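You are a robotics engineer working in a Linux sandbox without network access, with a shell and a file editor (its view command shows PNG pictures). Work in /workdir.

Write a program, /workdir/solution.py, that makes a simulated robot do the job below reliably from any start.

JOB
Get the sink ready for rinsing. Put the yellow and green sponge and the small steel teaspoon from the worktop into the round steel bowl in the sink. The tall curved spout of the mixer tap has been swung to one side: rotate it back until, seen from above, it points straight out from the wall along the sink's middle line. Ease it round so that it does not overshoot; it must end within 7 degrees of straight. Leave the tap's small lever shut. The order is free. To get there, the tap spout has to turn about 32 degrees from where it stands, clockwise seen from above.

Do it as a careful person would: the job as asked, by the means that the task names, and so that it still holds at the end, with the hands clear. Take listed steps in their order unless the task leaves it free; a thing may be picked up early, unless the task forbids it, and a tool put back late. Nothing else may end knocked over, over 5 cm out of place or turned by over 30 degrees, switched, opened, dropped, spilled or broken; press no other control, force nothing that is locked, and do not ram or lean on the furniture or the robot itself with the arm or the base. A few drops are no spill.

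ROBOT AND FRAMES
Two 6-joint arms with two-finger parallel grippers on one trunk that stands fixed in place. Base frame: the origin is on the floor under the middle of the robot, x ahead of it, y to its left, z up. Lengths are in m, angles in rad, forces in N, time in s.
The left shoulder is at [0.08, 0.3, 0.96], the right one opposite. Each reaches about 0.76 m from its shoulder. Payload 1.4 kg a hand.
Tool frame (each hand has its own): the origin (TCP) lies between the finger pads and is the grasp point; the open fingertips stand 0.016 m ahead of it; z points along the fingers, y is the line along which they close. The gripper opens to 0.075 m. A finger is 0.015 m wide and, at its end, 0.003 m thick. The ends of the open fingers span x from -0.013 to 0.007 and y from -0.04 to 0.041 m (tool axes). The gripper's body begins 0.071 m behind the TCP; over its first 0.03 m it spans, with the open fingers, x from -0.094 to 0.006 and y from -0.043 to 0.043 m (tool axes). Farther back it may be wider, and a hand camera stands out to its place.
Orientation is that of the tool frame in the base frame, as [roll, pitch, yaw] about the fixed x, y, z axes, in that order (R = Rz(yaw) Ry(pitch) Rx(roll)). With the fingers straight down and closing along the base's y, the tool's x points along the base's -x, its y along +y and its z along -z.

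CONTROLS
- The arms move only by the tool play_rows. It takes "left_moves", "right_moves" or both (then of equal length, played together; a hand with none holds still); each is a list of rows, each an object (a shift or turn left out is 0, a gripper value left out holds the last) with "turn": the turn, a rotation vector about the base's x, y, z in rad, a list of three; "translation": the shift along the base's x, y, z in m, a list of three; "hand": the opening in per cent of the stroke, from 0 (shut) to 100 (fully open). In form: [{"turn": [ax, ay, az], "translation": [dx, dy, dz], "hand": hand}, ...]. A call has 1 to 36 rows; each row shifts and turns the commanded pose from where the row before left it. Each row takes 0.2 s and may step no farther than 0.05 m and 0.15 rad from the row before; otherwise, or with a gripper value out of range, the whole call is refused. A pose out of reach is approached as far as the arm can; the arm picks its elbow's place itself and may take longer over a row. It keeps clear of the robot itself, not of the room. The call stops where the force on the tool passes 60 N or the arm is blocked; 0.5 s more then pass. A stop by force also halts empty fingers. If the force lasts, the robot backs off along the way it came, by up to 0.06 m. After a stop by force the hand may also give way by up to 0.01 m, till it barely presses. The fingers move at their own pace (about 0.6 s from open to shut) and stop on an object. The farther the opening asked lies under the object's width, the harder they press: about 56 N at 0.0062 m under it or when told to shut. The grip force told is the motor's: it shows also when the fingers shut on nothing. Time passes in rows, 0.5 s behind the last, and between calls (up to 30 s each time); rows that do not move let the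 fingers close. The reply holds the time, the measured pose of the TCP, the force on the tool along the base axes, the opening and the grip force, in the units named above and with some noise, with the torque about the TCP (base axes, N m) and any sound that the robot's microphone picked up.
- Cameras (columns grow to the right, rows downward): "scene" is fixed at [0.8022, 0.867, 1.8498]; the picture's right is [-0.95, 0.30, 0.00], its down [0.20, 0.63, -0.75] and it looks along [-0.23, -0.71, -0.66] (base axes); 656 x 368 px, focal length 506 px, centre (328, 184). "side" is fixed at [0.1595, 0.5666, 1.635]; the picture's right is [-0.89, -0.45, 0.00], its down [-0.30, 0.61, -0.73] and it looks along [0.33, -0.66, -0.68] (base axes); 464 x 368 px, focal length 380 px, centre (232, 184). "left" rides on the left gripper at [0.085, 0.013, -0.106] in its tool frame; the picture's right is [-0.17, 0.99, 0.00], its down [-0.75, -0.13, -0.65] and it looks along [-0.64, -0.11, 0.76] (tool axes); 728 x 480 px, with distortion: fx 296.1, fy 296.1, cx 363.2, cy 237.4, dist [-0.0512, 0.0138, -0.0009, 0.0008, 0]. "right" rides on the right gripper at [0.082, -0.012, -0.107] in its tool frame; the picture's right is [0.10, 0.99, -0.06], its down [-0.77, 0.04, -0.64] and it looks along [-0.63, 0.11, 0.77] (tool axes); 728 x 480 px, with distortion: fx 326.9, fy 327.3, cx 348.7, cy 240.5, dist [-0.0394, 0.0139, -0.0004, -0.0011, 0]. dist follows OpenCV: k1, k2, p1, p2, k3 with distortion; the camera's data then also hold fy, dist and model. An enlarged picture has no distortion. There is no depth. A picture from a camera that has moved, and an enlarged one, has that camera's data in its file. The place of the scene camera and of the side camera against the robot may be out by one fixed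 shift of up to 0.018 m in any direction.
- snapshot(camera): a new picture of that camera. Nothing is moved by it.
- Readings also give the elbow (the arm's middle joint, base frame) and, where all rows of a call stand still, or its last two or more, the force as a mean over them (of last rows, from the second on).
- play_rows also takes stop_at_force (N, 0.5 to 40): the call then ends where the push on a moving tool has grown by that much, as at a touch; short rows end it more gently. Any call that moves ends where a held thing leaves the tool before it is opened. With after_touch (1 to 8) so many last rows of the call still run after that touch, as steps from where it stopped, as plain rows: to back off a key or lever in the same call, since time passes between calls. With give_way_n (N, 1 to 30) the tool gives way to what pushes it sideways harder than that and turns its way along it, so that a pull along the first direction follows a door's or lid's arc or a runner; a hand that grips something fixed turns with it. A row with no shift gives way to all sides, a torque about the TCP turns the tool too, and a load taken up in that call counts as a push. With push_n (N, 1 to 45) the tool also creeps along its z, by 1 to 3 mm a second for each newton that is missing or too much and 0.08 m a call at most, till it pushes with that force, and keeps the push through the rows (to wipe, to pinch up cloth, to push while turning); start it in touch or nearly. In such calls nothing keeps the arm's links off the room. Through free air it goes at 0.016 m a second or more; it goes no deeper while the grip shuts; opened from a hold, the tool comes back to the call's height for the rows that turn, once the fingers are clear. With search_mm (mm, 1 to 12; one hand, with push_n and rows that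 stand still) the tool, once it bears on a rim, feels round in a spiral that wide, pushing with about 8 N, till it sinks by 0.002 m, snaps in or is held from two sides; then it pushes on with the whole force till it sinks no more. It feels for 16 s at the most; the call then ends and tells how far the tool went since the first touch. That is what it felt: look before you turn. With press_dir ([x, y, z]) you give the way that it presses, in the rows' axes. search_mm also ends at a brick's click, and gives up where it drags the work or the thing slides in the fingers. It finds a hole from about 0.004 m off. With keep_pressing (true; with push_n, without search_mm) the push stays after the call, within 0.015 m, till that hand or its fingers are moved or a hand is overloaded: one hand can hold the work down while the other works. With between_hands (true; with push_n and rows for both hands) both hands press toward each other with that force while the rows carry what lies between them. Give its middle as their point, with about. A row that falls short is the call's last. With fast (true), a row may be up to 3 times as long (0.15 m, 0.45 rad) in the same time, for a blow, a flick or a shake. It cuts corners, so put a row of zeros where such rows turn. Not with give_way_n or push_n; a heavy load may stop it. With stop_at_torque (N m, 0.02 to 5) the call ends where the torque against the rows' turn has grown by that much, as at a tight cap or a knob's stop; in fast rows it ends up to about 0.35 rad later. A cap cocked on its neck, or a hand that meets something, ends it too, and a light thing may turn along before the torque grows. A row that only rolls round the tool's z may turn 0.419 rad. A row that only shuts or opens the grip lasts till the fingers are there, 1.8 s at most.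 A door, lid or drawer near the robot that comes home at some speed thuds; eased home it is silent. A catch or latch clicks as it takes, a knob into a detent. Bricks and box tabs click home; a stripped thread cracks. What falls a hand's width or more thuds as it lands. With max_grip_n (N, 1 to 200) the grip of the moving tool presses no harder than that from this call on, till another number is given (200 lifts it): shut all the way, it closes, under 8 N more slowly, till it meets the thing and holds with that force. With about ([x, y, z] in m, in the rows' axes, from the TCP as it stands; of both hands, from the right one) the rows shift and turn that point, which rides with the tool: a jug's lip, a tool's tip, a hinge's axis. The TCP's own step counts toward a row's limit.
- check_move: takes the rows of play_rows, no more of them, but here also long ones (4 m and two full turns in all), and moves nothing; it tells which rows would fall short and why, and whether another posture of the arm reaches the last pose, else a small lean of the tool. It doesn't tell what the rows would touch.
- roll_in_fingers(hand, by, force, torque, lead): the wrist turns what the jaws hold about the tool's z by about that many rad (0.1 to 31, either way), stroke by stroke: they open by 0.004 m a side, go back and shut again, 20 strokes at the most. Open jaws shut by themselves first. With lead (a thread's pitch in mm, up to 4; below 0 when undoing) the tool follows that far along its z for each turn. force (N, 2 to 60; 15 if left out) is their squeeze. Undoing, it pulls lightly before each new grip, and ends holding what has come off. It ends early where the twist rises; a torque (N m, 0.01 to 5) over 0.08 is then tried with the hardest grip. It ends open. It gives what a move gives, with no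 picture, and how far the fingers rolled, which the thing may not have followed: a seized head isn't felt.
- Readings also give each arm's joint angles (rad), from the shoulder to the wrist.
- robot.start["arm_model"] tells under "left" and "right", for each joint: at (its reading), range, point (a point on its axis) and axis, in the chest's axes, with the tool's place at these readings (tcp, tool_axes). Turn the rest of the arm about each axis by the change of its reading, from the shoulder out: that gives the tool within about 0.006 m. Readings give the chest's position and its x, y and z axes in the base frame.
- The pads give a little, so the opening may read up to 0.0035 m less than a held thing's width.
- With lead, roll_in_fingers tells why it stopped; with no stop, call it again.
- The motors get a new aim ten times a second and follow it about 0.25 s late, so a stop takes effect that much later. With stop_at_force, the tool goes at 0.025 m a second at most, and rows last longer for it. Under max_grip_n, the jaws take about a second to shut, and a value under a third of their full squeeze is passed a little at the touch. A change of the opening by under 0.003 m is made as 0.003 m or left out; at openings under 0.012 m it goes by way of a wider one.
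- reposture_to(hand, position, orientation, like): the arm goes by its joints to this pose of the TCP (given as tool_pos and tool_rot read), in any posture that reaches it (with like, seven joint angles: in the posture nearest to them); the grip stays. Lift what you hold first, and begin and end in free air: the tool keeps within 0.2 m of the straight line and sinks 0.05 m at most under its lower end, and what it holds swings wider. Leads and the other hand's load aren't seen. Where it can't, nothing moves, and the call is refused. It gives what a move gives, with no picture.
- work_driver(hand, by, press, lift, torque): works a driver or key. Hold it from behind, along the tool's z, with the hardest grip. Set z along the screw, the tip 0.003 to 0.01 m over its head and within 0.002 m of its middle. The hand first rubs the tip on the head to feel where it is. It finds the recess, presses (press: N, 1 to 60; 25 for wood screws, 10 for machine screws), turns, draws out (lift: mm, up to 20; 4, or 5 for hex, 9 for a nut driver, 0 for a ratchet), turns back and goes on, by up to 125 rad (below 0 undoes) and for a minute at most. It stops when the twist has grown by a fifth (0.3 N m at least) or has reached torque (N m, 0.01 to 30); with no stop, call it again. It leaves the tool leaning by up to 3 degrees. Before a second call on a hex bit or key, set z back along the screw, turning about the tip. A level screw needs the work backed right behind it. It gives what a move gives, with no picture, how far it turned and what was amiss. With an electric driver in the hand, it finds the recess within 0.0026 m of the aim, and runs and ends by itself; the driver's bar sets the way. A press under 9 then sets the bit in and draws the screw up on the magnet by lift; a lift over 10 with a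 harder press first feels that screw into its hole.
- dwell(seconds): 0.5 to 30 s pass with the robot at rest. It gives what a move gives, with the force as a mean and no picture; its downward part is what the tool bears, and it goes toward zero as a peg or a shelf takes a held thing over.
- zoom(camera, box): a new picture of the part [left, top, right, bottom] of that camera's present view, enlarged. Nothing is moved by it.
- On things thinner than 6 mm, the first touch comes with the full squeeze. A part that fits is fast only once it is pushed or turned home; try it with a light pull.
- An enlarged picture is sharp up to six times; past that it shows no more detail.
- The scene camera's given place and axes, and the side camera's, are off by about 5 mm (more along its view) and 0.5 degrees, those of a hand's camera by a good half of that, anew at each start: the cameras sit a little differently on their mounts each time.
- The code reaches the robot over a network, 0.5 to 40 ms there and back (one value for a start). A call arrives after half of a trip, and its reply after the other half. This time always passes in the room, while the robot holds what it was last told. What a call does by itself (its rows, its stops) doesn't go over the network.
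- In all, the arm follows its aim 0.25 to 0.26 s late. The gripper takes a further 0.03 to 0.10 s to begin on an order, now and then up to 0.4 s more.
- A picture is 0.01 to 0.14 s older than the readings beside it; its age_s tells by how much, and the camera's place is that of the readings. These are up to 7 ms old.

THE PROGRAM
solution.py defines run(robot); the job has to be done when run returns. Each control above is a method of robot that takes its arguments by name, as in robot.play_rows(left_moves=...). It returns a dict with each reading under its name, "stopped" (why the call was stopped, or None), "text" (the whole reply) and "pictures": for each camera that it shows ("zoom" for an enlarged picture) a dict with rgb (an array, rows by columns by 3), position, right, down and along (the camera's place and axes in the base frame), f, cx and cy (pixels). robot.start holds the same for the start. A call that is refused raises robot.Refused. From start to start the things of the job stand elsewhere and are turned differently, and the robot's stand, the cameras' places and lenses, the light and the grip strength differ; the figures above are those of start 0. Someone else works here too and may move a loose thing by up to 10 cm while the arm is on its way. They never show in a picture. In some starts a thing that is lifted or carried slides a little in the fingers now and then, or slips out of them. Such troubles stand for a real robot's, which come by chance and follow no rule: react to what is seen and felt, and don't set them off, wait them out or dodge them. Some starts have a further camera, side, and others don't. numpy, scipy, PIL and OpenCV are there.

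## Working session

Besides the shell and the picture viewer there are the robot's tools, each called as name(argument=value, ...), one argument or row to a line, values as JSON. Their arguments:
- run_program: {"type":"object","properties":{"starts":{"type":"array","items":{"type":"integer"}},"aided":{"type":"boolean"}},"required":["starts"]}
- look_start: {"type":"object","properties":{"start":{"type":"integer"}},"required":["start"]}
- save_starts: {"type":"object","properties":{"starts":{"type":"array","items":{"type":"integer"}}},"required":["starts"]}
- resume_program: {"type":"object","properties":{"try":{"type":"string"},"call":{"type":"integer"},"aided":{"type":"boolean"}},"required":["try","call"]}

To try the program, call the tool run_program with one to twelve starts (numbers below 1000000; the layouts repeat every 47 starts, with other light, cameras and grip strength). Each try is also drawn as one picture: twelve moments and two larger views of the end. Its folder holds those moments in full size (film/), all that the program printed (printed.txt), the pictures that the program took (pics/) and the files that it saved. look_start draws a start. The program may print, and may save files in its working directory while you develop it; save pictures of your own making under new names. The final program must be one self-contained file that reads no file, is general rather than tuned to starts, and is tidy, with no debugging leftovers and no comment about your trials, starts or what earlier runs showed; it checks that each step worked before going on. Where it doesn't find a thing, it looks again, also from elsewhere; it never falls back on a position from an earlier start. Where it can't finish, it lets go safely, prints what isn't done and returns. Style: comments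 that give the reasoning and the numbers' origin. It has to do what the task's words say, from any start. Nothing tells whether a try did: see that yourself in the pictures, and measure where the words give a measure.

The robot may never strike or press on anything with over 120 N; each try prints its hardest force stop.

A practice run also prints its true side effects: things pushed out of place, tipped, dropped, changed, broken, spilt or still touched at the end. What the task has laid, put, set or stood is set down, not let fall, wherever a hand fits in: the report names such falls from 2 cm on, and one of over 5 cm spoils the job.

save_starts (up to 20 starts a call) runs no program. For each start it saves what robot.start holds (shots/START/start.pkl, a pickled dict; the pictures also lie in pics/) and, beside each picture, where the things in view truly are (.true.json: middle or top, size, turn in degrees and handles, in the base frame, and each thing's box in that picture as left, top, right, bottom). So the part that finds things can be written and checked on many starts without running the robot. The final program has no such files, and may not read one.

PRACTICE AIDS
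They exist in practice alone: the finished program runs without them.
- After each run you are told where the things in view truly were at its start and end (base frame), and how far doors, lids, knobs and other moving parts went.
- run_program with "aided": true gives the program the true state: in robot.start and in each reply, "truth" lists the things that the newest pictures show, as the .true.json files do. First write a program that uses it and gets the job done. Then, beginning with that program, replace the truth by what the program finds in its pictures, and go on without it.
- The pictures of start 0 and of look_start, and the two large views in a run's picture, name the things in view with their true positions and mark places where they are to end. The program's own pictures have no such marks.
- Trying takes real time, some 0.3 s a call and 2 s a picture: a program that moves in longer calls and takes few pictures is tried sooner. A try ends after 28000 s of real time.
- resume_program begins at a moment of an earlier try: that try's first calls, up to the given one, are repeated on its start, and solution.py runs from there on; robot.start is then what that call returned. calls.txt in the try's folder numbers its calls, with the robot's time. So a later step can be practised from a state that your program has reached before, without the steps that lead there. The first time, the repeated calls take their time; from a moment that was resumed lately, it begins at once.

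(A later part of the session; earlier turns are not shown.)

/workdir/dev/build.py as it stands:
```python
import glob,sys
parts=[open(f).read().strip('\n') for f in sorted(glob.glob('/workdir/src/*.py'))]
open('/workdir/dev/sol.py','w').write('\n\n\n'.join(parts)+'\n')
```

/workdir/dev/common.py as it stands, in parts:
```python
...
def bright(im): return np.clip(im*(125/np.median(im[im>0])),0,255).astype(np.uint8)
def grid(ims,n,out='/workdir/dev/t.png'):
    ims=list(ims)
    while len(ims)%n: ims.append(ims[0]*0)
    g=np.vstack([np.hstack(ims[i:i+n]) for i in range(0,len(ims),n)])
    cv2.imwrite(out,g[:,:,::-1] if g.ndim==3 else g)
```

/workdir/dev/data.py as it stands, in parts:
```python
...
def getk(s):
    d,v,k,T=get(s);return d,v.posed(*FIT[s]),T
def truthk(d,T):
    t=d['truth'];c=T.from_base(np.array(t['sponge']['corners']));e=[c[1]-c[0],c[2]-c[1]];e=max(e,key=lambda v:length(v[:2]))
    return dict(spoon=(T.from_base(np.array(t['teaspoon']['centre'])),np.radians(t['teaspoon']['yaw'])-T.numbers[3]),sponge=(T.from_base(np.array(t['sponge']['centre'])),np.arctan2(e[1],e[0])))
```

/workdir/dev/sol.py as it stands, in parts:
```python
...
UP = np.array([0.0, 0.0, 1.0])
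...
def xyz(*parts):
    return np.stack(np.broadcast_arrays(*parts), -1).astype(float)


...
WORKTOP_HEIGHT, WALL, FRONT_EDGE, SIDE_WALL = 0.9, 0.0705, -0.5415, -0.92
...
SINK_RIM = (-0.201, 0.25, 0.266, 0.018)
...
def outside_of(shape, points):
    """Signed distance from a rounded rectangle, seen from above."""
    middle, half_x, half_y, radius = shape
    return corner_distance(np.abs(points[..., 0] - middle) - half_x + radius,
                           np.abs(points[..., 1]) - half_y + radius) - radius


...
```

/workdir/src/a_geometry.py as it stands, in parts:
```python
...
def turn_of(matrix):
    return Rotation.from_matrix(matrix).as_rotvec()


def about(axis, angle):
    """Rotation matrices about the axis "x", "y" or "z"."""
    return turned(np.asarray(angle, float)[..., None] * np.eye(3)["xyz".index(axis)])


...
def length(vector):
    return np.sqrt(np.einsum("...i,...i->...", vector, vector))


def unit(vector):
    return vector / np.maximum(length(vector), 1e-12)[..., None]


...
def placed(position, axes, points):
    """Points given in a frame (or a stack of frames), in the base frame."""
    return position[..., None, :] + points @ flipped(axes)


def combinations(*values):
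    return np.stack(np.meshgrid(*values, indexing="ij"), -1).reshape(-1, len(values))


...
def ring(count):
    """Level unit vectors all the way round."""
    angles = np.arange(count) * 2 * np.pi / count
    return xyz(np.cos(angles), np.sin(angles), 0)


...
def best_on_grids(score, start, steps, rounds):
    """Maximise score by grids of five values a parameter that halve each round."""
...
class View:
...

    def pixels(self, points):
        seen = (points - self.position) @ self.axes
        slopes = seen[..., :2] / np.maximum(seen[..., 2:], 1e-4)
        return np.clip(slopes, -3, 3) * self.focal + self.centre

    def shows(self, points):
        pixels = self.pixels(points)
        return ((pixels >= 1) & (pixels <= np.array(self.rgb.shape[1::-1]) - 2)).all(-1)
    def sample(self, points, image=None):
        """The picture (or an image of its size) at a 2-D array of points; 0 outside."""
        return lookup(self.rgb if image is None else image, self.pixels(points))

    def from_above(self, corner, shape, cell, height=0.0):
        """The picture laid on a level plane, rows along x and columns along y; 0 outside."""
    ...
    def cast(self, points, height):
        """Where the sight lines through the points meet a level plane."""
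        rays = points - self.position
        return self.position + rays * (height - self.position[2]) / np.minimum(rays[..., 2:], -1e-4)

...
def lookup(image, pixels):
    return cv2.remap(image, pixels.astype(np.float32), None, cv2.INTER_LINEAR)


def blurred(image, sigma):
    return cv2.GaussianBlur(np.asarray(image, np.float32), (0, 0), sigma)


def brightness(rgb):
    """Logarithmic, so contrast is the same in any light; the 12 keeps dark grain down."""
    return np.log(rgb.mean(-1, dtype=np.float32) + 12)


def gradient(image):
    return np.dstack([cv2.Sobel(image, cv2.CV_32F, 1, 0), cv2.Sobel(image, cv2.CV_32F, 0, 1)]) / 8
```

View /workdir/dev/t.png

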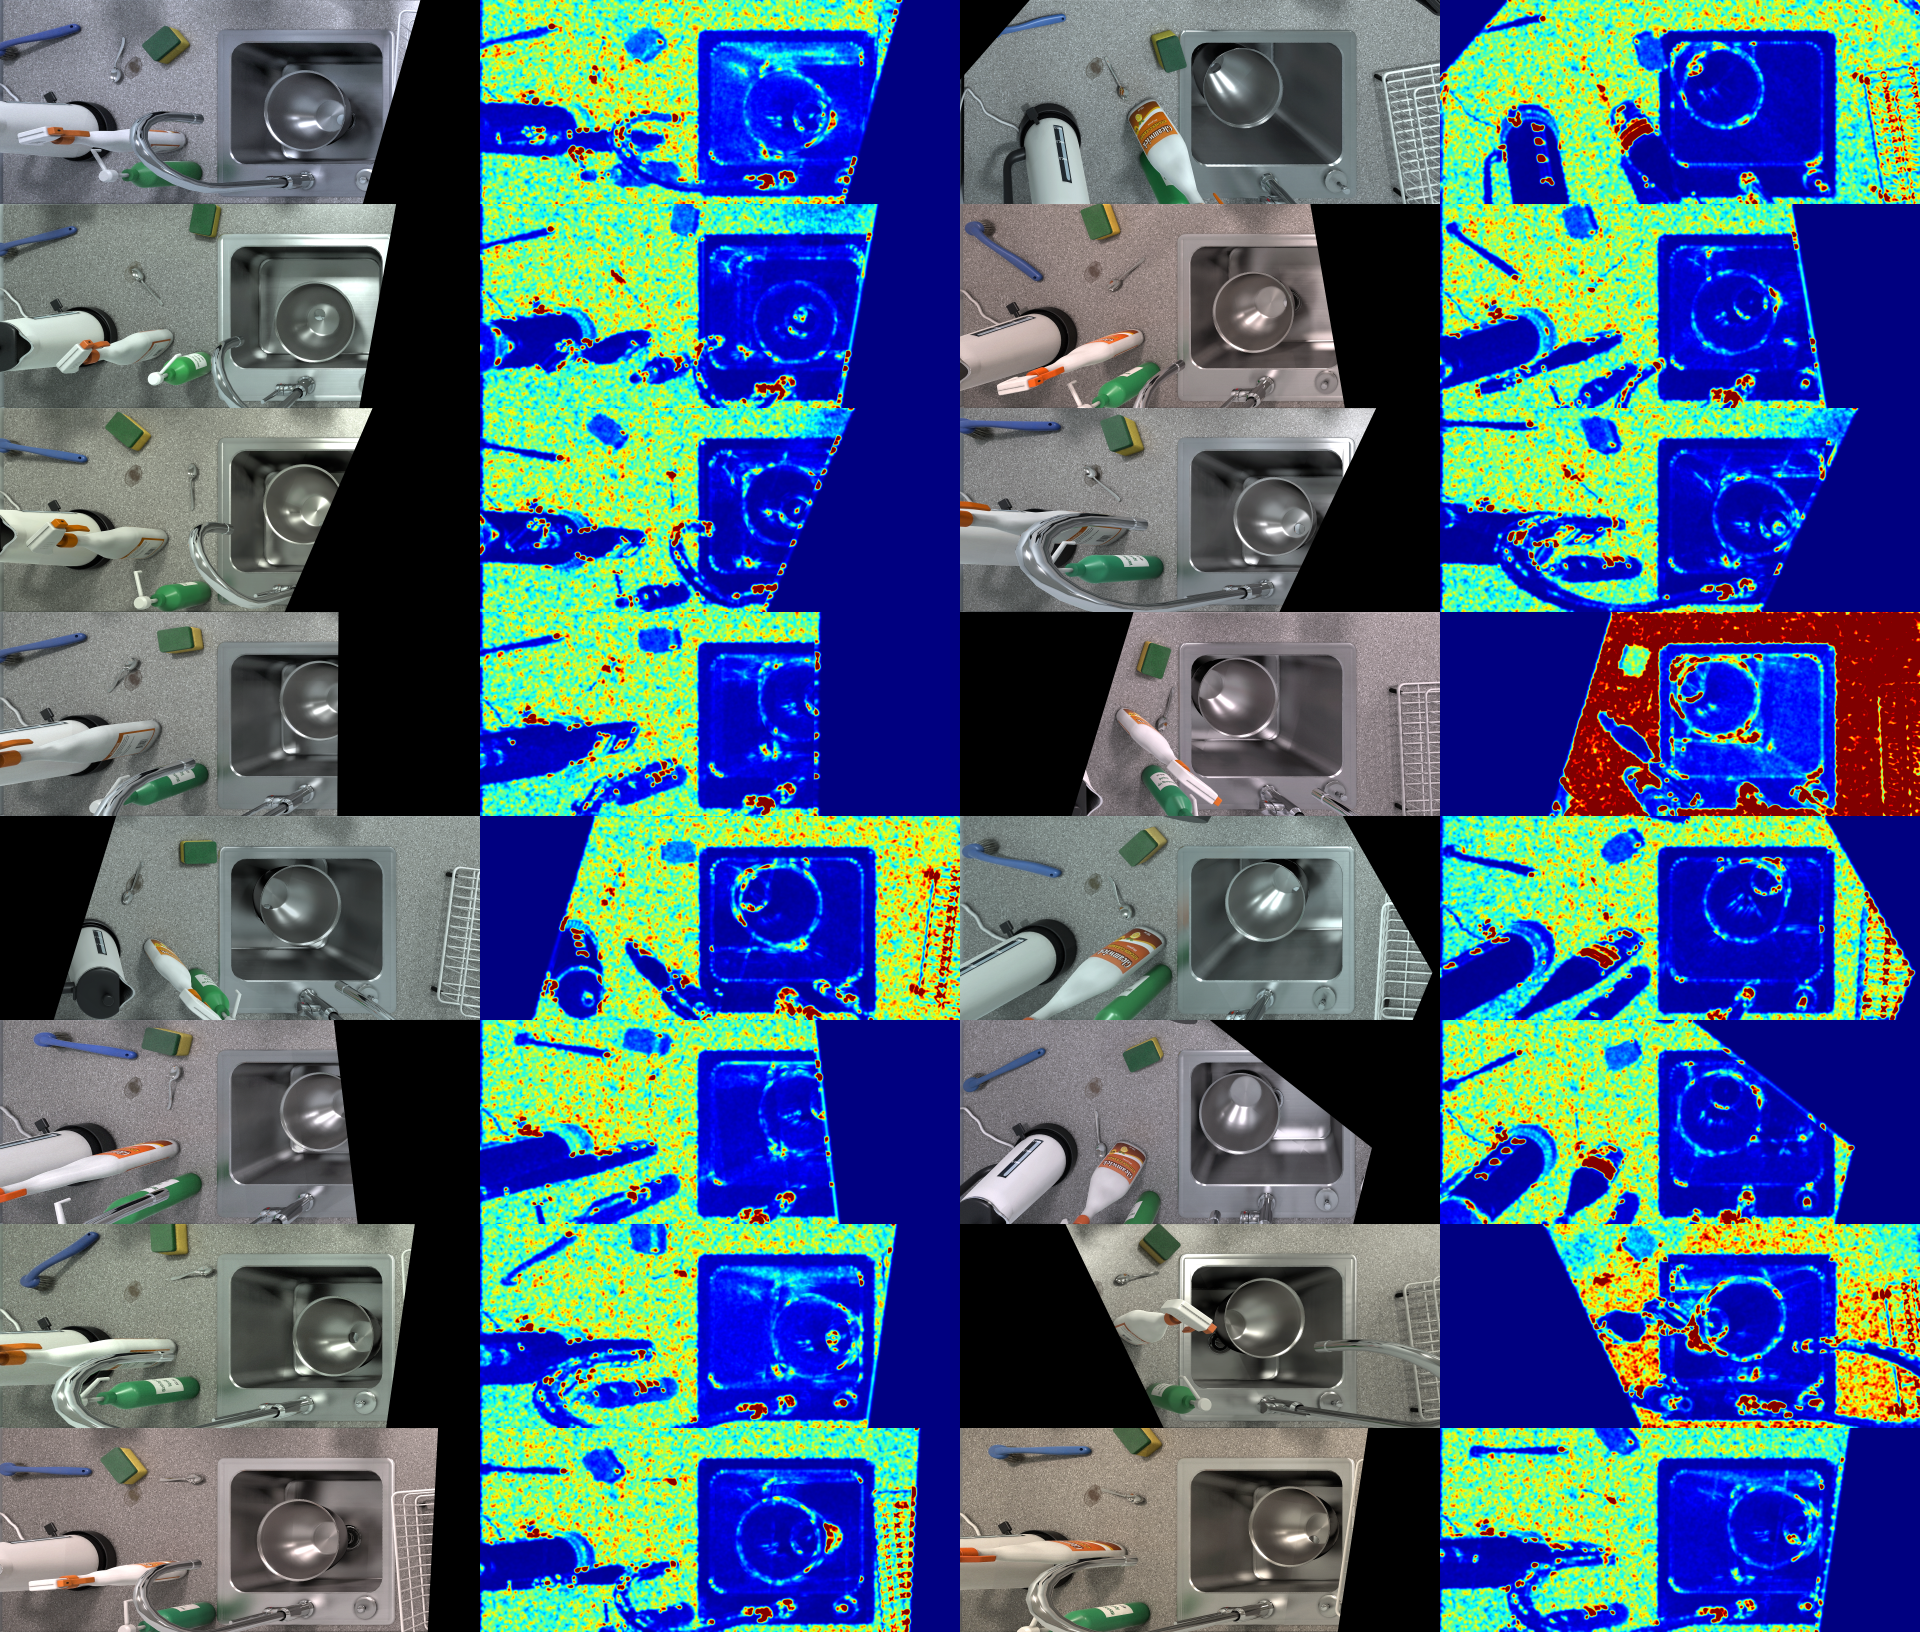

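```bash
cd /workdir/dev && cat > o8.py <<'EOF'
from data import *
np.set_printoptions(precision=2)
ims=[];H=np.zeros((300,300,3),np.uint8)
for s in D:
    d,v,T=getk(s);top=v.from_above((FRONT_EDGE,SIDE_WALL),(1020,1100),.0006)
    ok=top.min(2)>0;L=np.log(blurred(top,2)+4);c=L[...,[0,2]]-L[...,1:2];c-=np.median(c[ok],0)
    tr=truthk(d,T);p=tr['sponge'][0]
    sel=ok&(length(c)>.12);cc=np.clip(c[sel]*100+150,0,299).astype(int)
    X=xyz(FRONT_EDGE+np.arange(1020)[:,None]*.0006,SIDE_WALL+np.arange(1100)[None]*.0006,0)
    near=(length(X-v.cast(p,0))<.07)[sel]
    h=np.zeros((300,300,2));np.add.at(h,(cc[:,1],cc[:,0],near.astype(int)),1)
    H[...,:2]=np.maximum(H[...,:2],np.clip(h*12,0,255))
    p,a=tr['spoon'];u=np.arange(-240,240)*.0004;w=np.arange(-70,70)*.0004
    ims.append(C.bright(v.sample(xyz(u[None],w[:,None],0)@about('z',a).T+[p[0],p[1],.008])))
H[150,:,2]=255;H[:,150,2]=255;H[::50,::5]=255;H[::5,::50]=255
C.grid(ims,4);g=cv2.imread('t.png');H=cv2.resize(H,(600,600),interpolation=0)
cv2.imwrite('t.png',np.vstack([g,np.pad(H[...,::-1],((0,0),(0,1320),(0,0)))]))
EOF
python3 o8.py
```

```text
(no output)
```

View /workdir/dev/t.png

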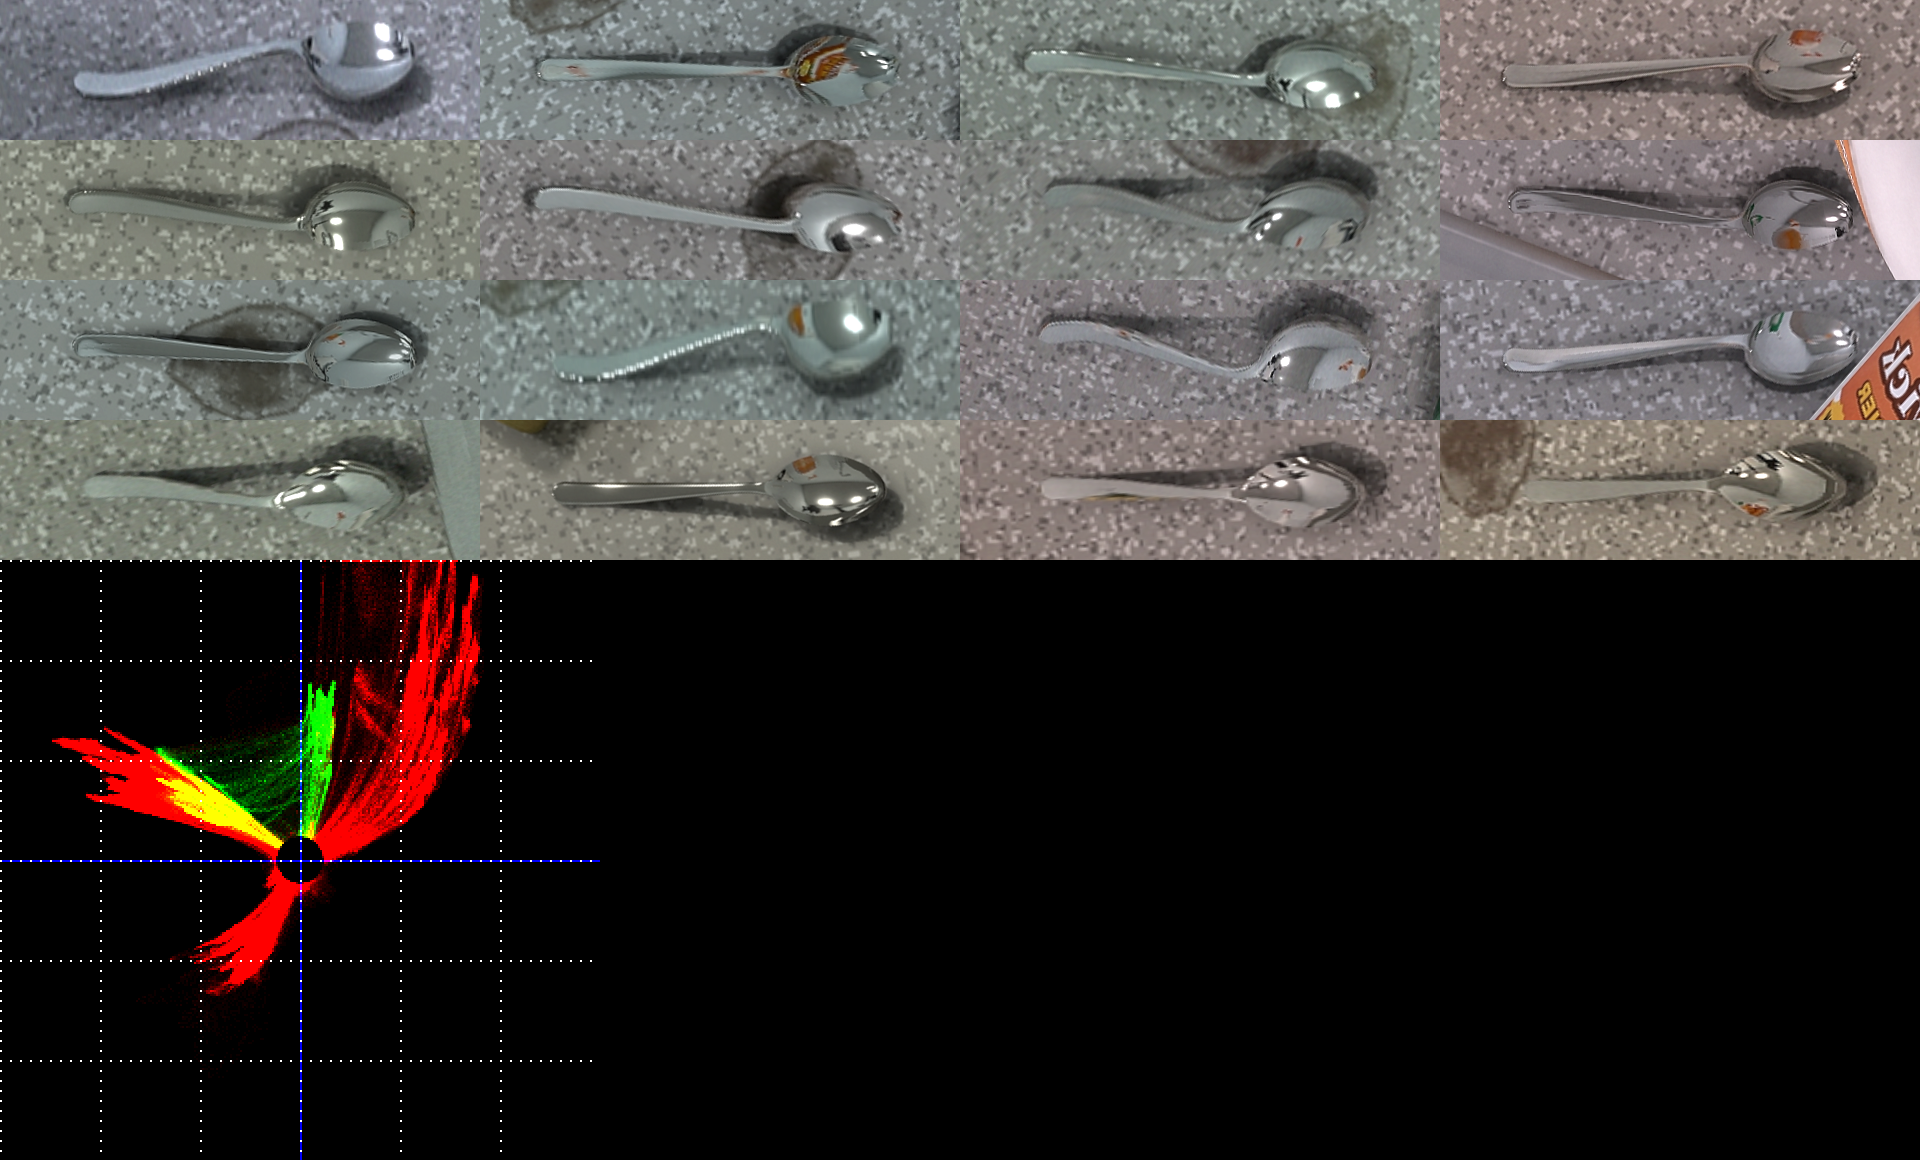

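```bash
cd /workdir && cat > src/c_worktop.py <<'EOF'
# ------------------------------------------------- the worktop, sponge and teaspoon

# Top views cover the worktop with 0.6 mm cells, about a quarter of a speck's size.
CELL, CORNER, TOP_SHAPE = 0.0006, np.array([FRONT_EDGE, SIDE_WALL]), (1020, 2300)
SPONGE_SIZE = np.array([0.0895, 0.06, 0.031])
# The teaspoon as it lies, x toward its bowl: the handle as (x, height, half width), and
# the bowl's rim as (x of its middle, height, half length, half width).
SPOON_HANDLE = np.array([[-0.068, 0.0025, 0.003], [-0.056, 0.002, 0.0047], [-0.02, 0.0075, 0.0037],
                         [0.01, 0.013, 0.0025], [0.023, 0.0125, 0.0022]])
SPOON_BOWL = (0.046, 0.0115, 0.0225, 0.014)


def top_cells(points):
    """Column and row of points in a top view."""
    return ((points[..., :2] - CORNER) / CELL)[..., ::-1]


def top_points(rows, columns):
    return xyz(CORNER[0] + CELL * rows, CORNER[1] + CELL * columns, 0)


def opened(mask, size):
    disc = cv2.getStructuringElement(cv2.MORPH_ELLIPSE, (size, size))
    return cv2.morphologyEx(mask.astype(np.uint8), cv2.MORPH_OPEN, disc) > 0


def tint(rgb):
    """Logarithms of red and of blue over green: the same in light and in shade."""
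    levels = np.log(blurred(rgb, 1.5) + 4)
    return levels[..., ::2] - levels[..., 1:2]


class Top:
    """A view laid flat on the worktop, with the cells where it shows bare speckle."""

    def __init__(self, view):
        self.view = view
        rgb = view.from_above(CORNER, TOP_SHAPE, CELL)
        self.seen = cv2.erode(rgb.max(-1), np.ones((9, 9))) > 0
        self.level = brightness(rgb)
        self.speckle = blurred(self.level, 1) - blurred(self.level, 8)
        self.slope = gradient(blurred(self.level, 1.2))
        # Speckle changes in every direction, an edge in one only: take the weakest.
        xx, xy, yy = (blurred(self.slope[..., i] * self.slope[..., j], 5)
                      for i, j in ((0, 0), (0, 1), (1, 1)))
        grain = np.sqrt(np.maximum((xx + yy) / 2 - np.hypot((xx - yy) / 2, xy), 0))
        rough = opened(self.seen & (grain > 0.006), 31)
        if not rough.any():
            rough = np.ones(TOP_SHAPE, bool)
        self.grain, self.grey = np.median(grain[rough]), np.median(self.level[rough])
        self.tint = tint(rgb)
        self.cast = np.median(self.tint[rough], 0)
        self.tint -= self.cast
        # Print on labels is grainy too, but coloured, harsher, or under 2 cm across.
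        self.bare = opened(self.seen & (grain > 0.42 * self.grain) & (grain < 2.2 * self.grain)
                           & (length(blurred(self.tint, 3)) < 0.3), 31)

    def shows_bare(self, points):
        """Whether the sight lines through a 2-D array of points end on bare worktop."""
        return lookup(self.bare.view(np.uint8), top_cells(self.view.cast(points, 0.0))) > 0


class Lying:
    """A thing on the worktop: the middle of its footprint, and axes with x along it."""

    def __init__(self, name, place, yaw, size):
        self.name, self.size = name, np.array(size)
        self.position, self.axes = xyz(*place, 0), about("z", yaw)


def sponge_colours(tints):
    """Masks of the scourer's green and the foam's yellow; orange has far more red."""
    red, blue = tints[..., 0], tints[..., 1]
    return ((red < -0.2) & (blue < -0.1),
            (blue < -0.3) & (red >= -0.2) & (red < -0.36 * blue) & (red < 0.3))


def find_sponge(top):
    """The sponge on whichever face it lies, or None.

    A block's outline, laid once at the height of its foot and once at that of its top,
    overlaps itself in just its footprint, from wherever it is seen.
    """
    cell, best, least = 0.001, None, 0.4
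    corner = CORNER - [0.05, 0]
    shape = (np.array(TOP_SHAPE) * CELL / cell).astype(int)

    def colours(height):
        return sponge_colours(tint(top.view.from_above(corner, shape, cell, height)) - top.cast)

    def outline(green, yellow):
        return ~opened(~opened(green | yellow, 3), 5)

    # The edges are rounded, so the sponge is widest between 2 mm from its foot and its top.
    green, yellow = colours(0.002)
    foot = outline(green, yellow)
    for size, rarity in ((SPONGE_SIZE, 0), (SPONGE_SIZE[[0, 2, 1]], 0.15)):
        upper_green, upper_yellow = colours(size[2] - 0.002)
        footprints = (foot & outline(upper_green, upper_yellow)).astype(np.uint8)
        for contour in cv2.findContours(footprints, cv2.RETR_EXTERNAL, cv2.CHAIN_APPROX_NONE)[0]:
            area = cv2.contourArea(contour) * cell ** 2 / (0.95 * size[0] * size[1])
            if not 0.5 < area < 1.5:
                continue
            corners = corner + cell * cv2.boxPoints(cv2.minAreaRect(contour))[:, ::-1]
            sides = np.array(sorted(np.diff(corners[:3], axis=0), key=length, reverse=True))
            inside = cv2.fillPoly(np.zeros(shape, np.uint8), [contour], 1) > 0
            # The soap bottle has the same green, but no yellow.
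            plain = (yellow | upper_yellow)[inside].mean() < 0.03
            misfit = (np.abs(length(sides) / size[:2] - 1).sum() + abs(area - 1)
                      + rarity + 0.2 * plain)
            if misfit < least:
                best = Lying("sponge", corners.mean(0), np.arctan2(*sides[0, ::-1]), size)
                best.doubt = least = misfit
    return best


def smooth_bars(top, allowed, count):
    """Places and headings of the bars, as large as a spoon's handle, that are the smoothest
    along their length compared with the speckle on both sides of them."""
    def halved(image):
        return cv2.resize(image, None, fx=0.5, fy=0.5, interpolation=cv2.INTER_AREA)

    x, y = 2 * CELL * np.mgrid[-25:26, -25:26]
    best = headings = np.zeros(np.array(TOP_SHAPE) // 2, np.float32)
    for heading in np.radians(np.arange(0, 180, 4), dtype=np.float32):
        cos, sin = np.cos(heading), np.sin(heading)
        change = np.abs(top.slope[..., 1] * cos + top.slope[..., 0] * sin)
        change = halved(np.minimum(change / cv2.mean(change, top.bare.view(np.uint8))[0], 1))
        bar = (np.abs(x * cos + y * sin) < 0.028) * np.exp(-((y * cos - x * sin) / 0.0018) ** 2)
        change = cv2.filter2D(change, -1, bar / bar.sum())
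        flank = np.rint(0.012 / (2 * CELL) * np.array([-sin, cos])).astype(int)
        contrast = np.minimum(np.roll(change, flank, (0, 1)), np.roll(change, -flank, (0, 1))) - change
        headings, best = np.where(contrast > best, heading, headings), np.maximum(best, contrast)
    best = best * allowed[::2, ::2]
    for _ in range(count):
        _, contrast, _, (column, row) = cv2.minMaxLoc(best)
        if contrast > 0.12:
            yield top_points(2 * row + 0.5, 2 * column + 0.5), float(headings[row, column]), contrast
        cv2.circle(best, (column, row), 20, 0, -1)
EOF
cd dev && cat > t_top.py <<'EOF'
from data import *
np.set_printoptions(precision=2)
ims=[]
for s in D:
    d,v,T=getk(s);t=time.time();top=Top(v);t1=time.time();sp=find_sponge(top);t2=time.time();tr=truthk(d,T)
    bars=list(smooth_bars(top,top.seen&(length(blurred(top.tint,4))<.25),5));t3=time.time()
    p,a=tr['spoon'];h=v.cast(xyz(*(p[:2]-.022*np.array([np.cos(a),np.sin(a)])),.007),0)
    print(s,'sponge',((sp.position-tr['sponge'][0])[:2]*1e3).round(1),'%.1f %.2f'%((np.degrees(turn_of(sp.axes)[2]-tr['sponge'][1])+90)%180-90,sp.doubt),' '.join('%.2f%s'%(c,'*' if length(b-h)<.025 else '') for b,_,c in bars),'%.1f %.1f %.1f'%(t1-t,t2-t1,t3-t2))
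    im=C.bright(v.from_above(CORNER,TOP_SHAPE,CELL));im[top.bare]=im[top.bare]*[.6,.6,1]
    for b,_,c in bars: cv2.circle(im,tuple(top_cells(b).astype(int).tolist()),int(c*100),(255,0,0),5)
    ims.append(cv2.resize(im,None,fx=.2,fy=.2,interpolation=cv2.INTER_AREA))
C.grid(ims,4)
EOF
python3 t_top.py
```

```text
0 sponge [ 0.9 -1.9] 0.4 0.29 0.50 0.48 0.48* 0.44 0.43 0.5 0.1 1.4
4 sponge [0.6 0.3] -0.4 0.29 0.63 0.62 0.59 0.57 0.57 0.4 0.1 1.4
7 sponge [-0.5 -1.6] 0.2 0.28 0.49* 0.47 0.47 0.43 0.43 0.4 0.1 1.5
8 sponge [ 0.2 -2.9] -0.2 0.33 0.49* 0.46 0.45 0.45* 0.45 0.4 0.1 1.4
1 sponge [-0.3 -1.1] -0.1 0.30 0.56 0.54 0.54 0.53 0.50 0.4 0.1 1.4
13 sponge [ 1.1 -2.2] 0.2 0.35 0.67 0.61 0.60 0.58 0.56 0.5 0.1 1.4
15 sponge [ 0.2 -1.2] -0.2 0.27 0.50 0.48 0.46 0.46* 0.45 0.4 0.1 1.4
17 sponge [1.5 0.7] -0.0 0.23 0.62 0.61 0.57 0.55 0.54 0.4 0.1 1.3
19 sponge [ 1.7 -0.8] 0.4 0.29 0.66 0.63 0.63 0.63 0.61 0.4 0.1 1.4
2 sponge [ 2.1 -2.4] 0.6 0.18 0.67 0.61 0.60 0.60 0.58 0.4 0.1 1.4
20 sponge [-1.2 -0.9] -0.1 0.27 0.54 0.48 0.43 0.42 0.40 0.4 0.1 1.3
22 sponge [ 0.6 -0.2] -0.3 0.27 0.55 0.55 0.52 0.49 0.48 0.4 0.1 1.3
23 sponge [-2.1 -3. ] -0.2 0.35 0.55 0.53 0.51* 0.49 0.48 0.5 0.1 1.5
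25 sponge [-0.   1.4] -0.3 0.20 0.65 0.61 0.60 0.57 0.56 0.5 0.1 1.4
27 sponge [-1.1 -2.6] -0.2 0.31 0.62 0.58 0.54 0.52 0.52 0.4 0.1 1.4
5 sponge [-0.  -2.1] 0.1 0.31 0.53* 0.50 0.50 0.49 0.49 0.4 0.1 1.4
```

View /workdir/dev/t.png

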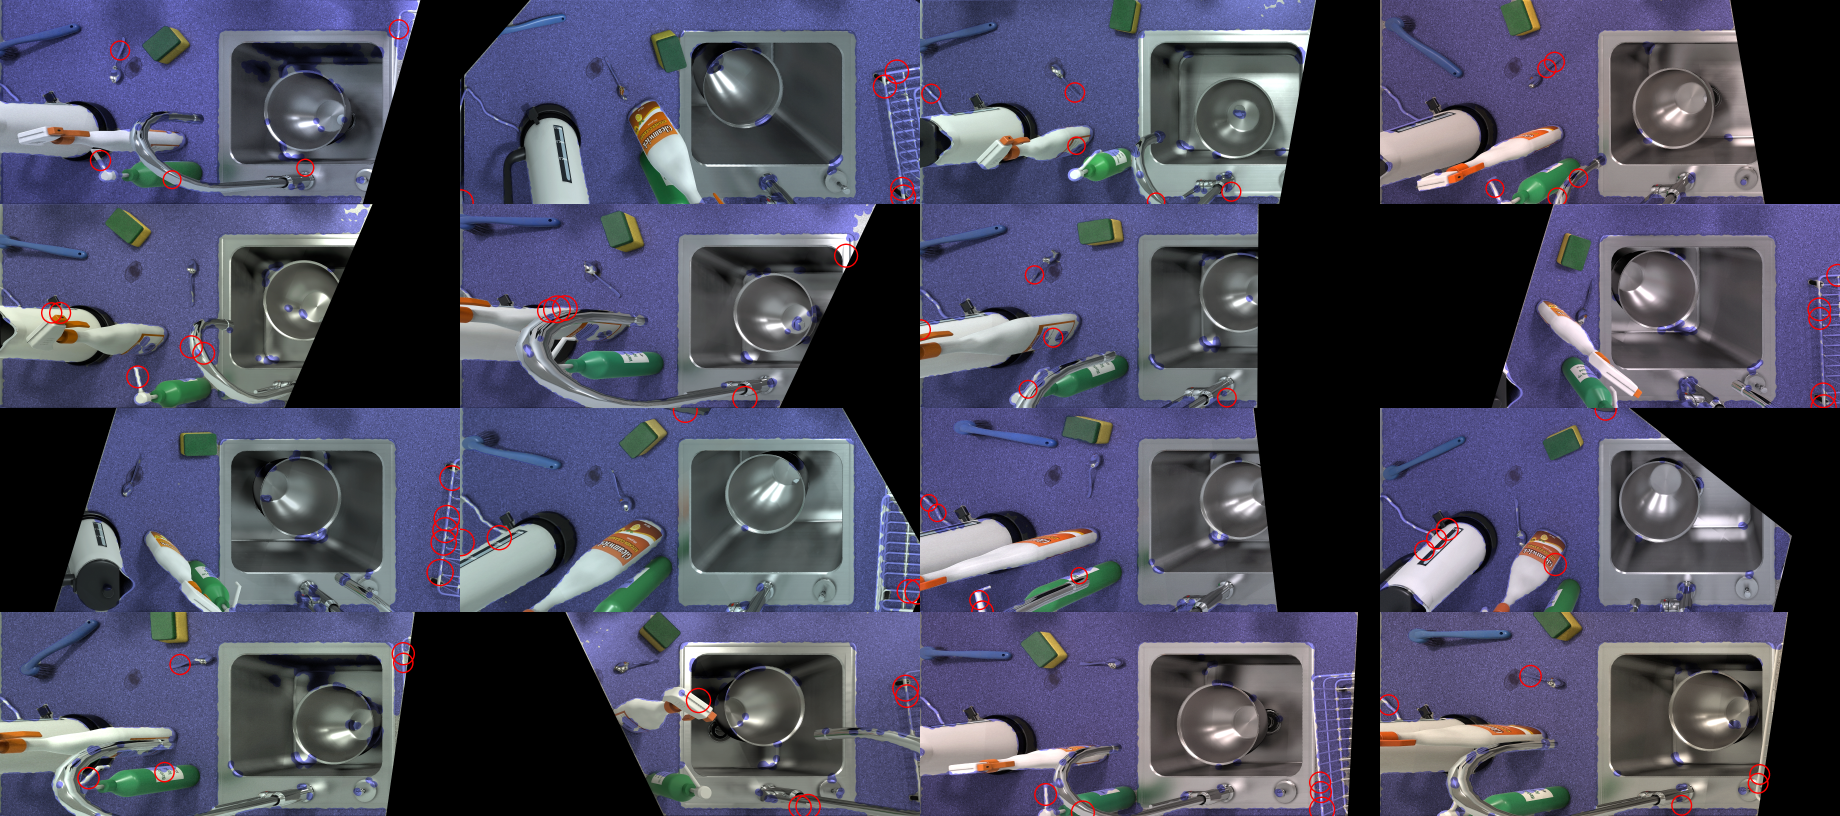

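```bash
cd /workdir && python3 - <<'EOF'
p='/workdir/src/c_worktop.py';s=open(p).read()
s=s.replace('''    def shows_bare(self, points):
        """Whether the sight lines through a 2-D array of points end on bare worktop."""
        return lookup(self.bare.view(np.uint8), top_cells(self.view.cast(points, 0.0))) > 0
''','''    def pixels(self, points):
        return top_cells(self.view.cast(points, 0.0))

    def shows_bare(self, points):
        """Whether the sight lines through a 2-D array of points end on bare worktop."""
        return lookup(self.bare.view(np.uint8), self.pixels(points)) > 0
''')
s=s.replace('''        rough = opened(self.seen & (grain > 0.006), 31)''','''        rough = opened(self.seen & SPECKLED & (grain > 0.006), 31)''')
s=s.replace('''self.bare = opened(self.seen & (grain > 0.42 * self.grain) & (grain < 2.2 * self.grain)
                           & (length(blurred(self.tint, 3)) < 0.3), 31)''','''self.bare = opened(self.seen & SPECKLED & (length(blurred(self.tint, 3)) < 0.3)
                           & (grain > 0.42 * self.grain) & (grain < 2.2 * self.grain), 31)''')
s=s.replace('''def opened(mask''','''SPECKLED = outside_of(SINK_RIM, top_points(*np.indices(TOP_SHAPE, sparse=True))) > 0


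def opened(mask''')
s=s.replace('''    # The edges are rounded, so the sponge is widest between 2 mm from its foot and its top.
    green, yellow = colours(0.002)''','''    green, yellow = colours(0.0)''').replace('colours(size[2] - 0.002)','colours(size[2])')
s=s.replace('''        return ~opened(~opened(green | yellow, 3), 5)''','''        # The colours bleed about a cell beyond the sponge.
        return ndimage.binary_erosion(~opened(~(green | yellow), 5))''')
s=s.replace("best.doubt = least = misfit","best.doubt = least = misfit;best.dbg=(length(sides)*1e3,area)")
s+='''

def spoon_features(top, poses):
    """What speaks for a spoon at each pose (x, y, yaw), as a dict of arrays."""
    places, axes = xyz(*poses.T[:2], 0), about("z", poses[:, 2])

    def slopes(points, tangents):
        """The picture's slope along and across the tangents, in units of the speckle's."""
        pixels = top.pixels(placed(places, axes, points))
        along = unit(top.pixels(placed(places, axes, points + 0.001 * tangents)) - pixels)
        slope = lookup(top.slope, pixels) / top.grain
        return np.abs((slope * along).sum(-1)), np.abs((slope * along[..., ::-1] * [1, -1]).sum(-1))

    def roughness(points, tangents):
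        return np.minimum(slopes(points, tangents)[0], 1).mean(-1)

    def edge(points, tangents):
        along, across = slopes(points, tangents)
        return ((across ** 2 - along ** 2) / (across ** 2 + along ** 2 + 1)).mean(-1)

    x = np.arange(-0.063, 0.019, 0.0015)
    z, half = (np.interp(x, SPOON_HANDLE[:, 0], SPOON_HANDLE[:, i]) for i in (1, 2))
    lengthwise = np.tile(unit(np.gradient(xyz(x, 0, z), axis=0)), (2, 1))

    def lanes(y):
        return np.vstack([xyz(x, y, z), xyz(x, -y, z)])

    middle, height, *radii = SPOON_BOWL
    rim = ring(60) * [*radii, 0]
    around = unit(np.cross(UP, ring(60)) * [*radii, 0])
    hollow = np.vstack([rim[::2] * share for share in (0.2, 0.4, 0.6, 0.8)]) + [middle, 0, height]
    tail = combinations(np.arange(-0.086, -0.07, 0.0015), [-0.002, 0, 0.002], [0])
    levels = lookup(top.level, top.pixels(placed(places, axes, hollow)))
    return dict(handle=roughness(lanes(0.4 * half), lengthwise),
                flanks=roughness(lanes(half + 0.006), lengthwise),
                sides=edge(lanes(half), lengthwise),
                rim=edge(rim + [middle, 0, height], around),
                tail=roughness(tail, xyz(1, 0, 0)),
                glint=levels.std(-1),
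                bright=np.median(lookup(top.level, top.pixels(placed(places, axes, lanes(0.4*half)))),-1)-np.median(lookup(top.level, top.pixels(placed(places, axes, lanes(half+.012)))),-1),
                bowl=np.median(levels,-1)-top.grey,
                bare=top.shows_bare(placed(places, axes, ring(60)*[.085,.03,0])).mean(-1))
'''
open(p,'w').write(s)
EOF
cd dev && cat > t_top.py <<'EOF'
from data import *
np.set_printoptions(precision=2)
for s in D:
    d,v,T=getk(s);t=time.time();top=Top(v);t1=time.time();sp=find_sponge(top);t2=time.time();tr=truthk(d,T)
    ok=(blurred(top.bare,25)>.5)&(length(blurred(top.tint,4))<.25);ok[:,2000:]=0
    bars=list(smooth_bars(top,ok,10));t3=time.time()
    p,a=tr['spoon']
    def score(P):
        f=spoon_features(top,P);return f['flanks']-f['handle']+.4*f['sides']+.6*f['rim']+.3*(f['tail']-.65)
    out=[]
    for b,h,c in bars:
        b=v.cast(b,.007);G=combinations(np.arange(0,.046,.003),[-.002,0,.002],np.r_[np.arange(-.3,.31,.04),np.pi+np.arange(-.3,.31,.04)]+h)
        P=np.c_[(b+(about('z',G[:,2])@xyz(G[:,0],G[:,1],0)[...,None])[...,0])[:,:2],G[:,2]]
        q,sc=best_on_grids(score,P[score(P).argmax()],[.0015,.0015,.02],2);out.append((sc,q,c))
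    out.sort(key=lambda o:-o[0])
    print(s,'sponge',((sp.position-tr['sponge'][0])[:2]*1e3).round(1),'%.2f'%sp.doubt,sp.dbg[0],'%.2f'%sp.dbg[1],'%.1f'%(time.time()-t3))
    tp=[o for o in out if length(o[1][:2]-p[:2])<.03][:1];fp=[o for o in out if length(o[1][:2]-p[:2])>.06][:1]
    for sc,q,c in tp+fp: print('    %.2f bar %.2f'%(sc,c),((q[:2]-p[:2])@about('z',a)[:2,:2]*1e3).round(1),'%.1f'%((np.degrees(q[2]-a)+180)%360-180),' '.join('%s %.2f'%(k[:3],x[0]) for k,x in spoon_features(top,q[None]).items()))
EOF
python3 t_top.py
```

```text
0 sponge [ 0.9 -1.8] 0.01 [89.37 59.92] 1.01 1.4
    0.93 bar 0.48 [ 1.9 -2.4] 0.4 han 0.27 fla 0.66 sid 0.69 rim 0.48 tai 0.57 gli 0.26 bri 0.28 bow 0.05 bar 0.95
    0.93 bar 0.37 [-167.4  816.2] 6.6 han 0.08 fla 0.59 sid 0.75 rim 0.16 tai 0.74 gli 0.17 bri 0.29 bow 0.31 bar 0.43
4 sponge [0.4 0.3] 0.05 [89.24 61.39] 1.03 1.5
    0.58 bar 0.48 [  65.2 -384.2] 135.6 han 0.17 fla 0.48 sid 0.14 rim 0.26 tai 0.81 gli 0.14 bri -0.90 bow -0.46 bar 0.65
7 sponge [-0.4 -1.5] 0.07 [91.71 60.32] 1.04 1.5
    0.87 bar 0.49 [-0.3 -0.3] 0.1 han 0.33 fla 0.68 sid 0.61 rim 0.39 tai 0.77 gli 0.27 bri 0.04 bow 0.08 bar 0.95
    0.75 bar 0.47 [188.8 340.2] -162.7 han 0.32 fla 0.68 sid 0.78 rim 0.35 tai 0.22 gli 0.12 bri 0.52 bow -0.07 bar 0.62
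8 sponge [ 0.3 -2.8] 0.05 [90.99 60.15] 1.04 1.5
    0.95 bar 0.49 [ 1.7 -0.7] -0.3 han 0.15 fla 0.58 sid 0.65 rim 0.45 tai 0.63 gli 0.20 bri 0.02 bow 0.02 bar 1.00
    0.79 bar 0.41 [ 382.  -236.7] 101.5 han 0.32 fla 0.67 sid 0.81 rim 0.30 tai 0.44 gli 0.15 bri 0.45 bow -0.09 bar 0.80
1 sponge [-0.3 -0.9] 0.07 [89.74 61.65] 1.04 1.4
    0.93 bar 0.49 [0.5 0.8] -0.7 han 0.15 fla 0.66 sid 0.45 rim 0.35 tai 0.72 gli 0.25 bri -0.06 bow -0.12 bar 1.00
    0.78 bar 0.54 [-311.8  139.5] -159.5 han 0.18 fla 0.59 sid 0.47 rim 0.23 tai 0.79 gli 0.19 bri 0.66 bow 0.43 bar 0.68
13 sponge [ 1.4 -2.2] 0.01 [89.49 59.45] 1.00 1.4
    1.04 bar 0.52 [0.  1.5] 1.0 han 0.12 fla 0.64 sid 0.65 rim 0.39 tai 0.72 gli 0.30 bri 0.15 bow 0.09 bar 0.90
    0.86 bar 0.36 [-88.7 170.4] 93.0 han 0.23 fla 0.66 sid 0.47 rim 0.29 tai 0.85 gli 0.04 bri 0.00 bow -1.40 bar 0.23
15 sponge [ 0.4 -1. ] 0.02 [88.74 60.36] 1.01 1.4
    0.92 bar 0.46 [-0.2  0.2] -0.9 han 0.19 fla 0.68 sid 0.37 rim 0.44 tai 0.73 gli 0.18 bri -0.03 bow -0.03 bar 1.00
    0.89 bar 0.41 [-290.8  145. ] -78.0 han 0.30 fla 0.65 sid 0.80 rim 0.42 tai 0.53 gli 0.13 bri 0.46 bow -0.06 bar 0.55
17 sponge [1.3 0.7] 0.03 [90.49 59.93] 1.02 1.6
    0.83 bar 0.41 [ 0.3 -0.2] -0.4 han 0.31 fla 0.64 sid 0.58 rim 0.43 tai 0.69 gli 0.23 bri -0.31 bow -0.09 bar 0.67
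    0.61 bar 0.35 [ 270.6 -153.7] -142.7 han 0.37 fla 0.62 sid 0.50 rim 0.15 tai 0.88 gli 0.00 bri 0.92 bow -2.04 bar 0.38
19 sponge [ 1.6 -0.9] 0.11 [90.79 61.89] 1.06 1.6
    0.98 bar 0.52 [6.2 0.9] 1.7 han 0.23 fla 0.67 sid 0.78 rim 0.41 tai 0.59 gli 0.23 bri -0.18 bow -0.07 bar 1.00
    0.60 bar 0.33 [333.4 122.6] -31.4 han 0.53 fla 0.76 sid 0.44 rim 0.34 tai 0.63 gli 0.02 bri 0.22 bow -1.00 bar 0.57
2 sponge [ 2.1 -2.2] 0.08 [87.65 58.56] 0.96 1.4
    0.63 bar 0.44 [ 3.  -3.3] -2.1 han 0.43 fla 0.70 sid 0.45 rim 0.33 tai 0.57 gli 0.31 bri 0.10 bow 0.00 bar 0.97
    0.83 bar 0.38 [136.1 -58. ] 44.2 han 0.24 fla 0.77 sid 0.30 rim 0.32 tai 0.62 gli 0.09 bri -0.02 bow -0.26 bar 0.37
20 sponge [-1.3 -0.6] 0.03 [88.05 60.03] 0.99 1.5
    0.84 bar 0.37 [ 1.5 -0.7] 1.0 han 0.32 fla 0.68 sid 0.51 rim 0.39 tai 0.78 gli 0.18 bri 0.12 bow 0.13 bar 1.00
    0.75 bar 0.42 [-211.4  417.5] -104.6 han 0.32 fla 0.75 sid 0.56 rim 0.32 tai 0.36 gli 0.17 bri 0.45 bow -0.06 bar 0.65
22 sponge [ 0.6 -0.1] 0.07 [89.86 61.53] 1.05 1.4
    1.04 bar 0.44 [3.2 0.3] 1.4 han 0.25 fla 0.64 sid 0.88 rim 0.47 tai 0.69 gli 0.22 bri 0.13 bow 0.03 bar 0.78
    0.77 bar 0.40 [ -23.1 -269.3] 70.0 han 0.35 fla 0.70 sid 0.72 rim 0.19 tai 0.71 gli 0.47 bri 0.54 bow 0.46 bar 0.53
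23 sponge [-2.  -2.8] 0.02 [89.82 59.13] 1.00 1.4
    0.90 bar 0.51 [-0.7  0.5] -0.1 han 0.23 fla 0.64 sid 0.50 rim 0.43 tai 0.76 gli 0.24 bri 0.11 bow 0.11 bar 0.82
    1.02 bar 0.53 [-346.2 -256.4] 21.6 han 0.15 fla 0.62 sid 0.62 rim 0.39 tai 0.88 gli 0.72 bri 0.88 bow -1.37 bar 0.57
25 sponge [0.  1.4] 0.02 [89.76 59.64] 1.01 1.4
    0.84 bar 0.40 [5.6 3.2] 5.4 han 0.49 fla 0.68 sid 0.61 rim 0.64 tai 0.71 gli 0.39 bri -0.29 bow -0.32 bar 1.00
    0.71 bar 0.36 [-525.1  526.5] -21.5 han 0.04 fla 0.59 sid 0.52 rim 0.23 tai 0.04 gli 0.30 bri 0.30 bow -0.16 bar 0.22
27 sponge [-1.  -2.5] 0.02 [89.98 59.87] 1.02 1.4
    0.95 bar 0.50 [-0.7 -0.3] 1.1 han 0.27 fla 0.68 sid 0.55 rim 0.60 tai 0.55 gli 0.22 bri 0.13 bow 0.13 bar 1.00
    0.93 bar 0.51 [ 647.  -336.2] 87.3 han 0.07 fla 0.71 sid 0.87 rim 0.09 tai 0.27 gli 0.26 bri 0.51 bow 0.17 bar 0.63
5 sponge [-0.  -1.9] 0.01 [89.06 59.68] 1.00 1.4
    1.01 bar 0.37 [-2.6 -1.3] -0.3 han 0.13 fla 0.64 sid 0.56 rim 0.41 tai 0.74 gli 0.31 bri 0.02 bow 0.00 bar 1.00
    0.73 bar 0.50 [-445.2 -167.4] 136.7 han 0.16 fla 0.54 sid 0.66 rim 0.00 tai 0.93 gli 0.00 bri 0.54 bow -4.45 bar 0.52
```

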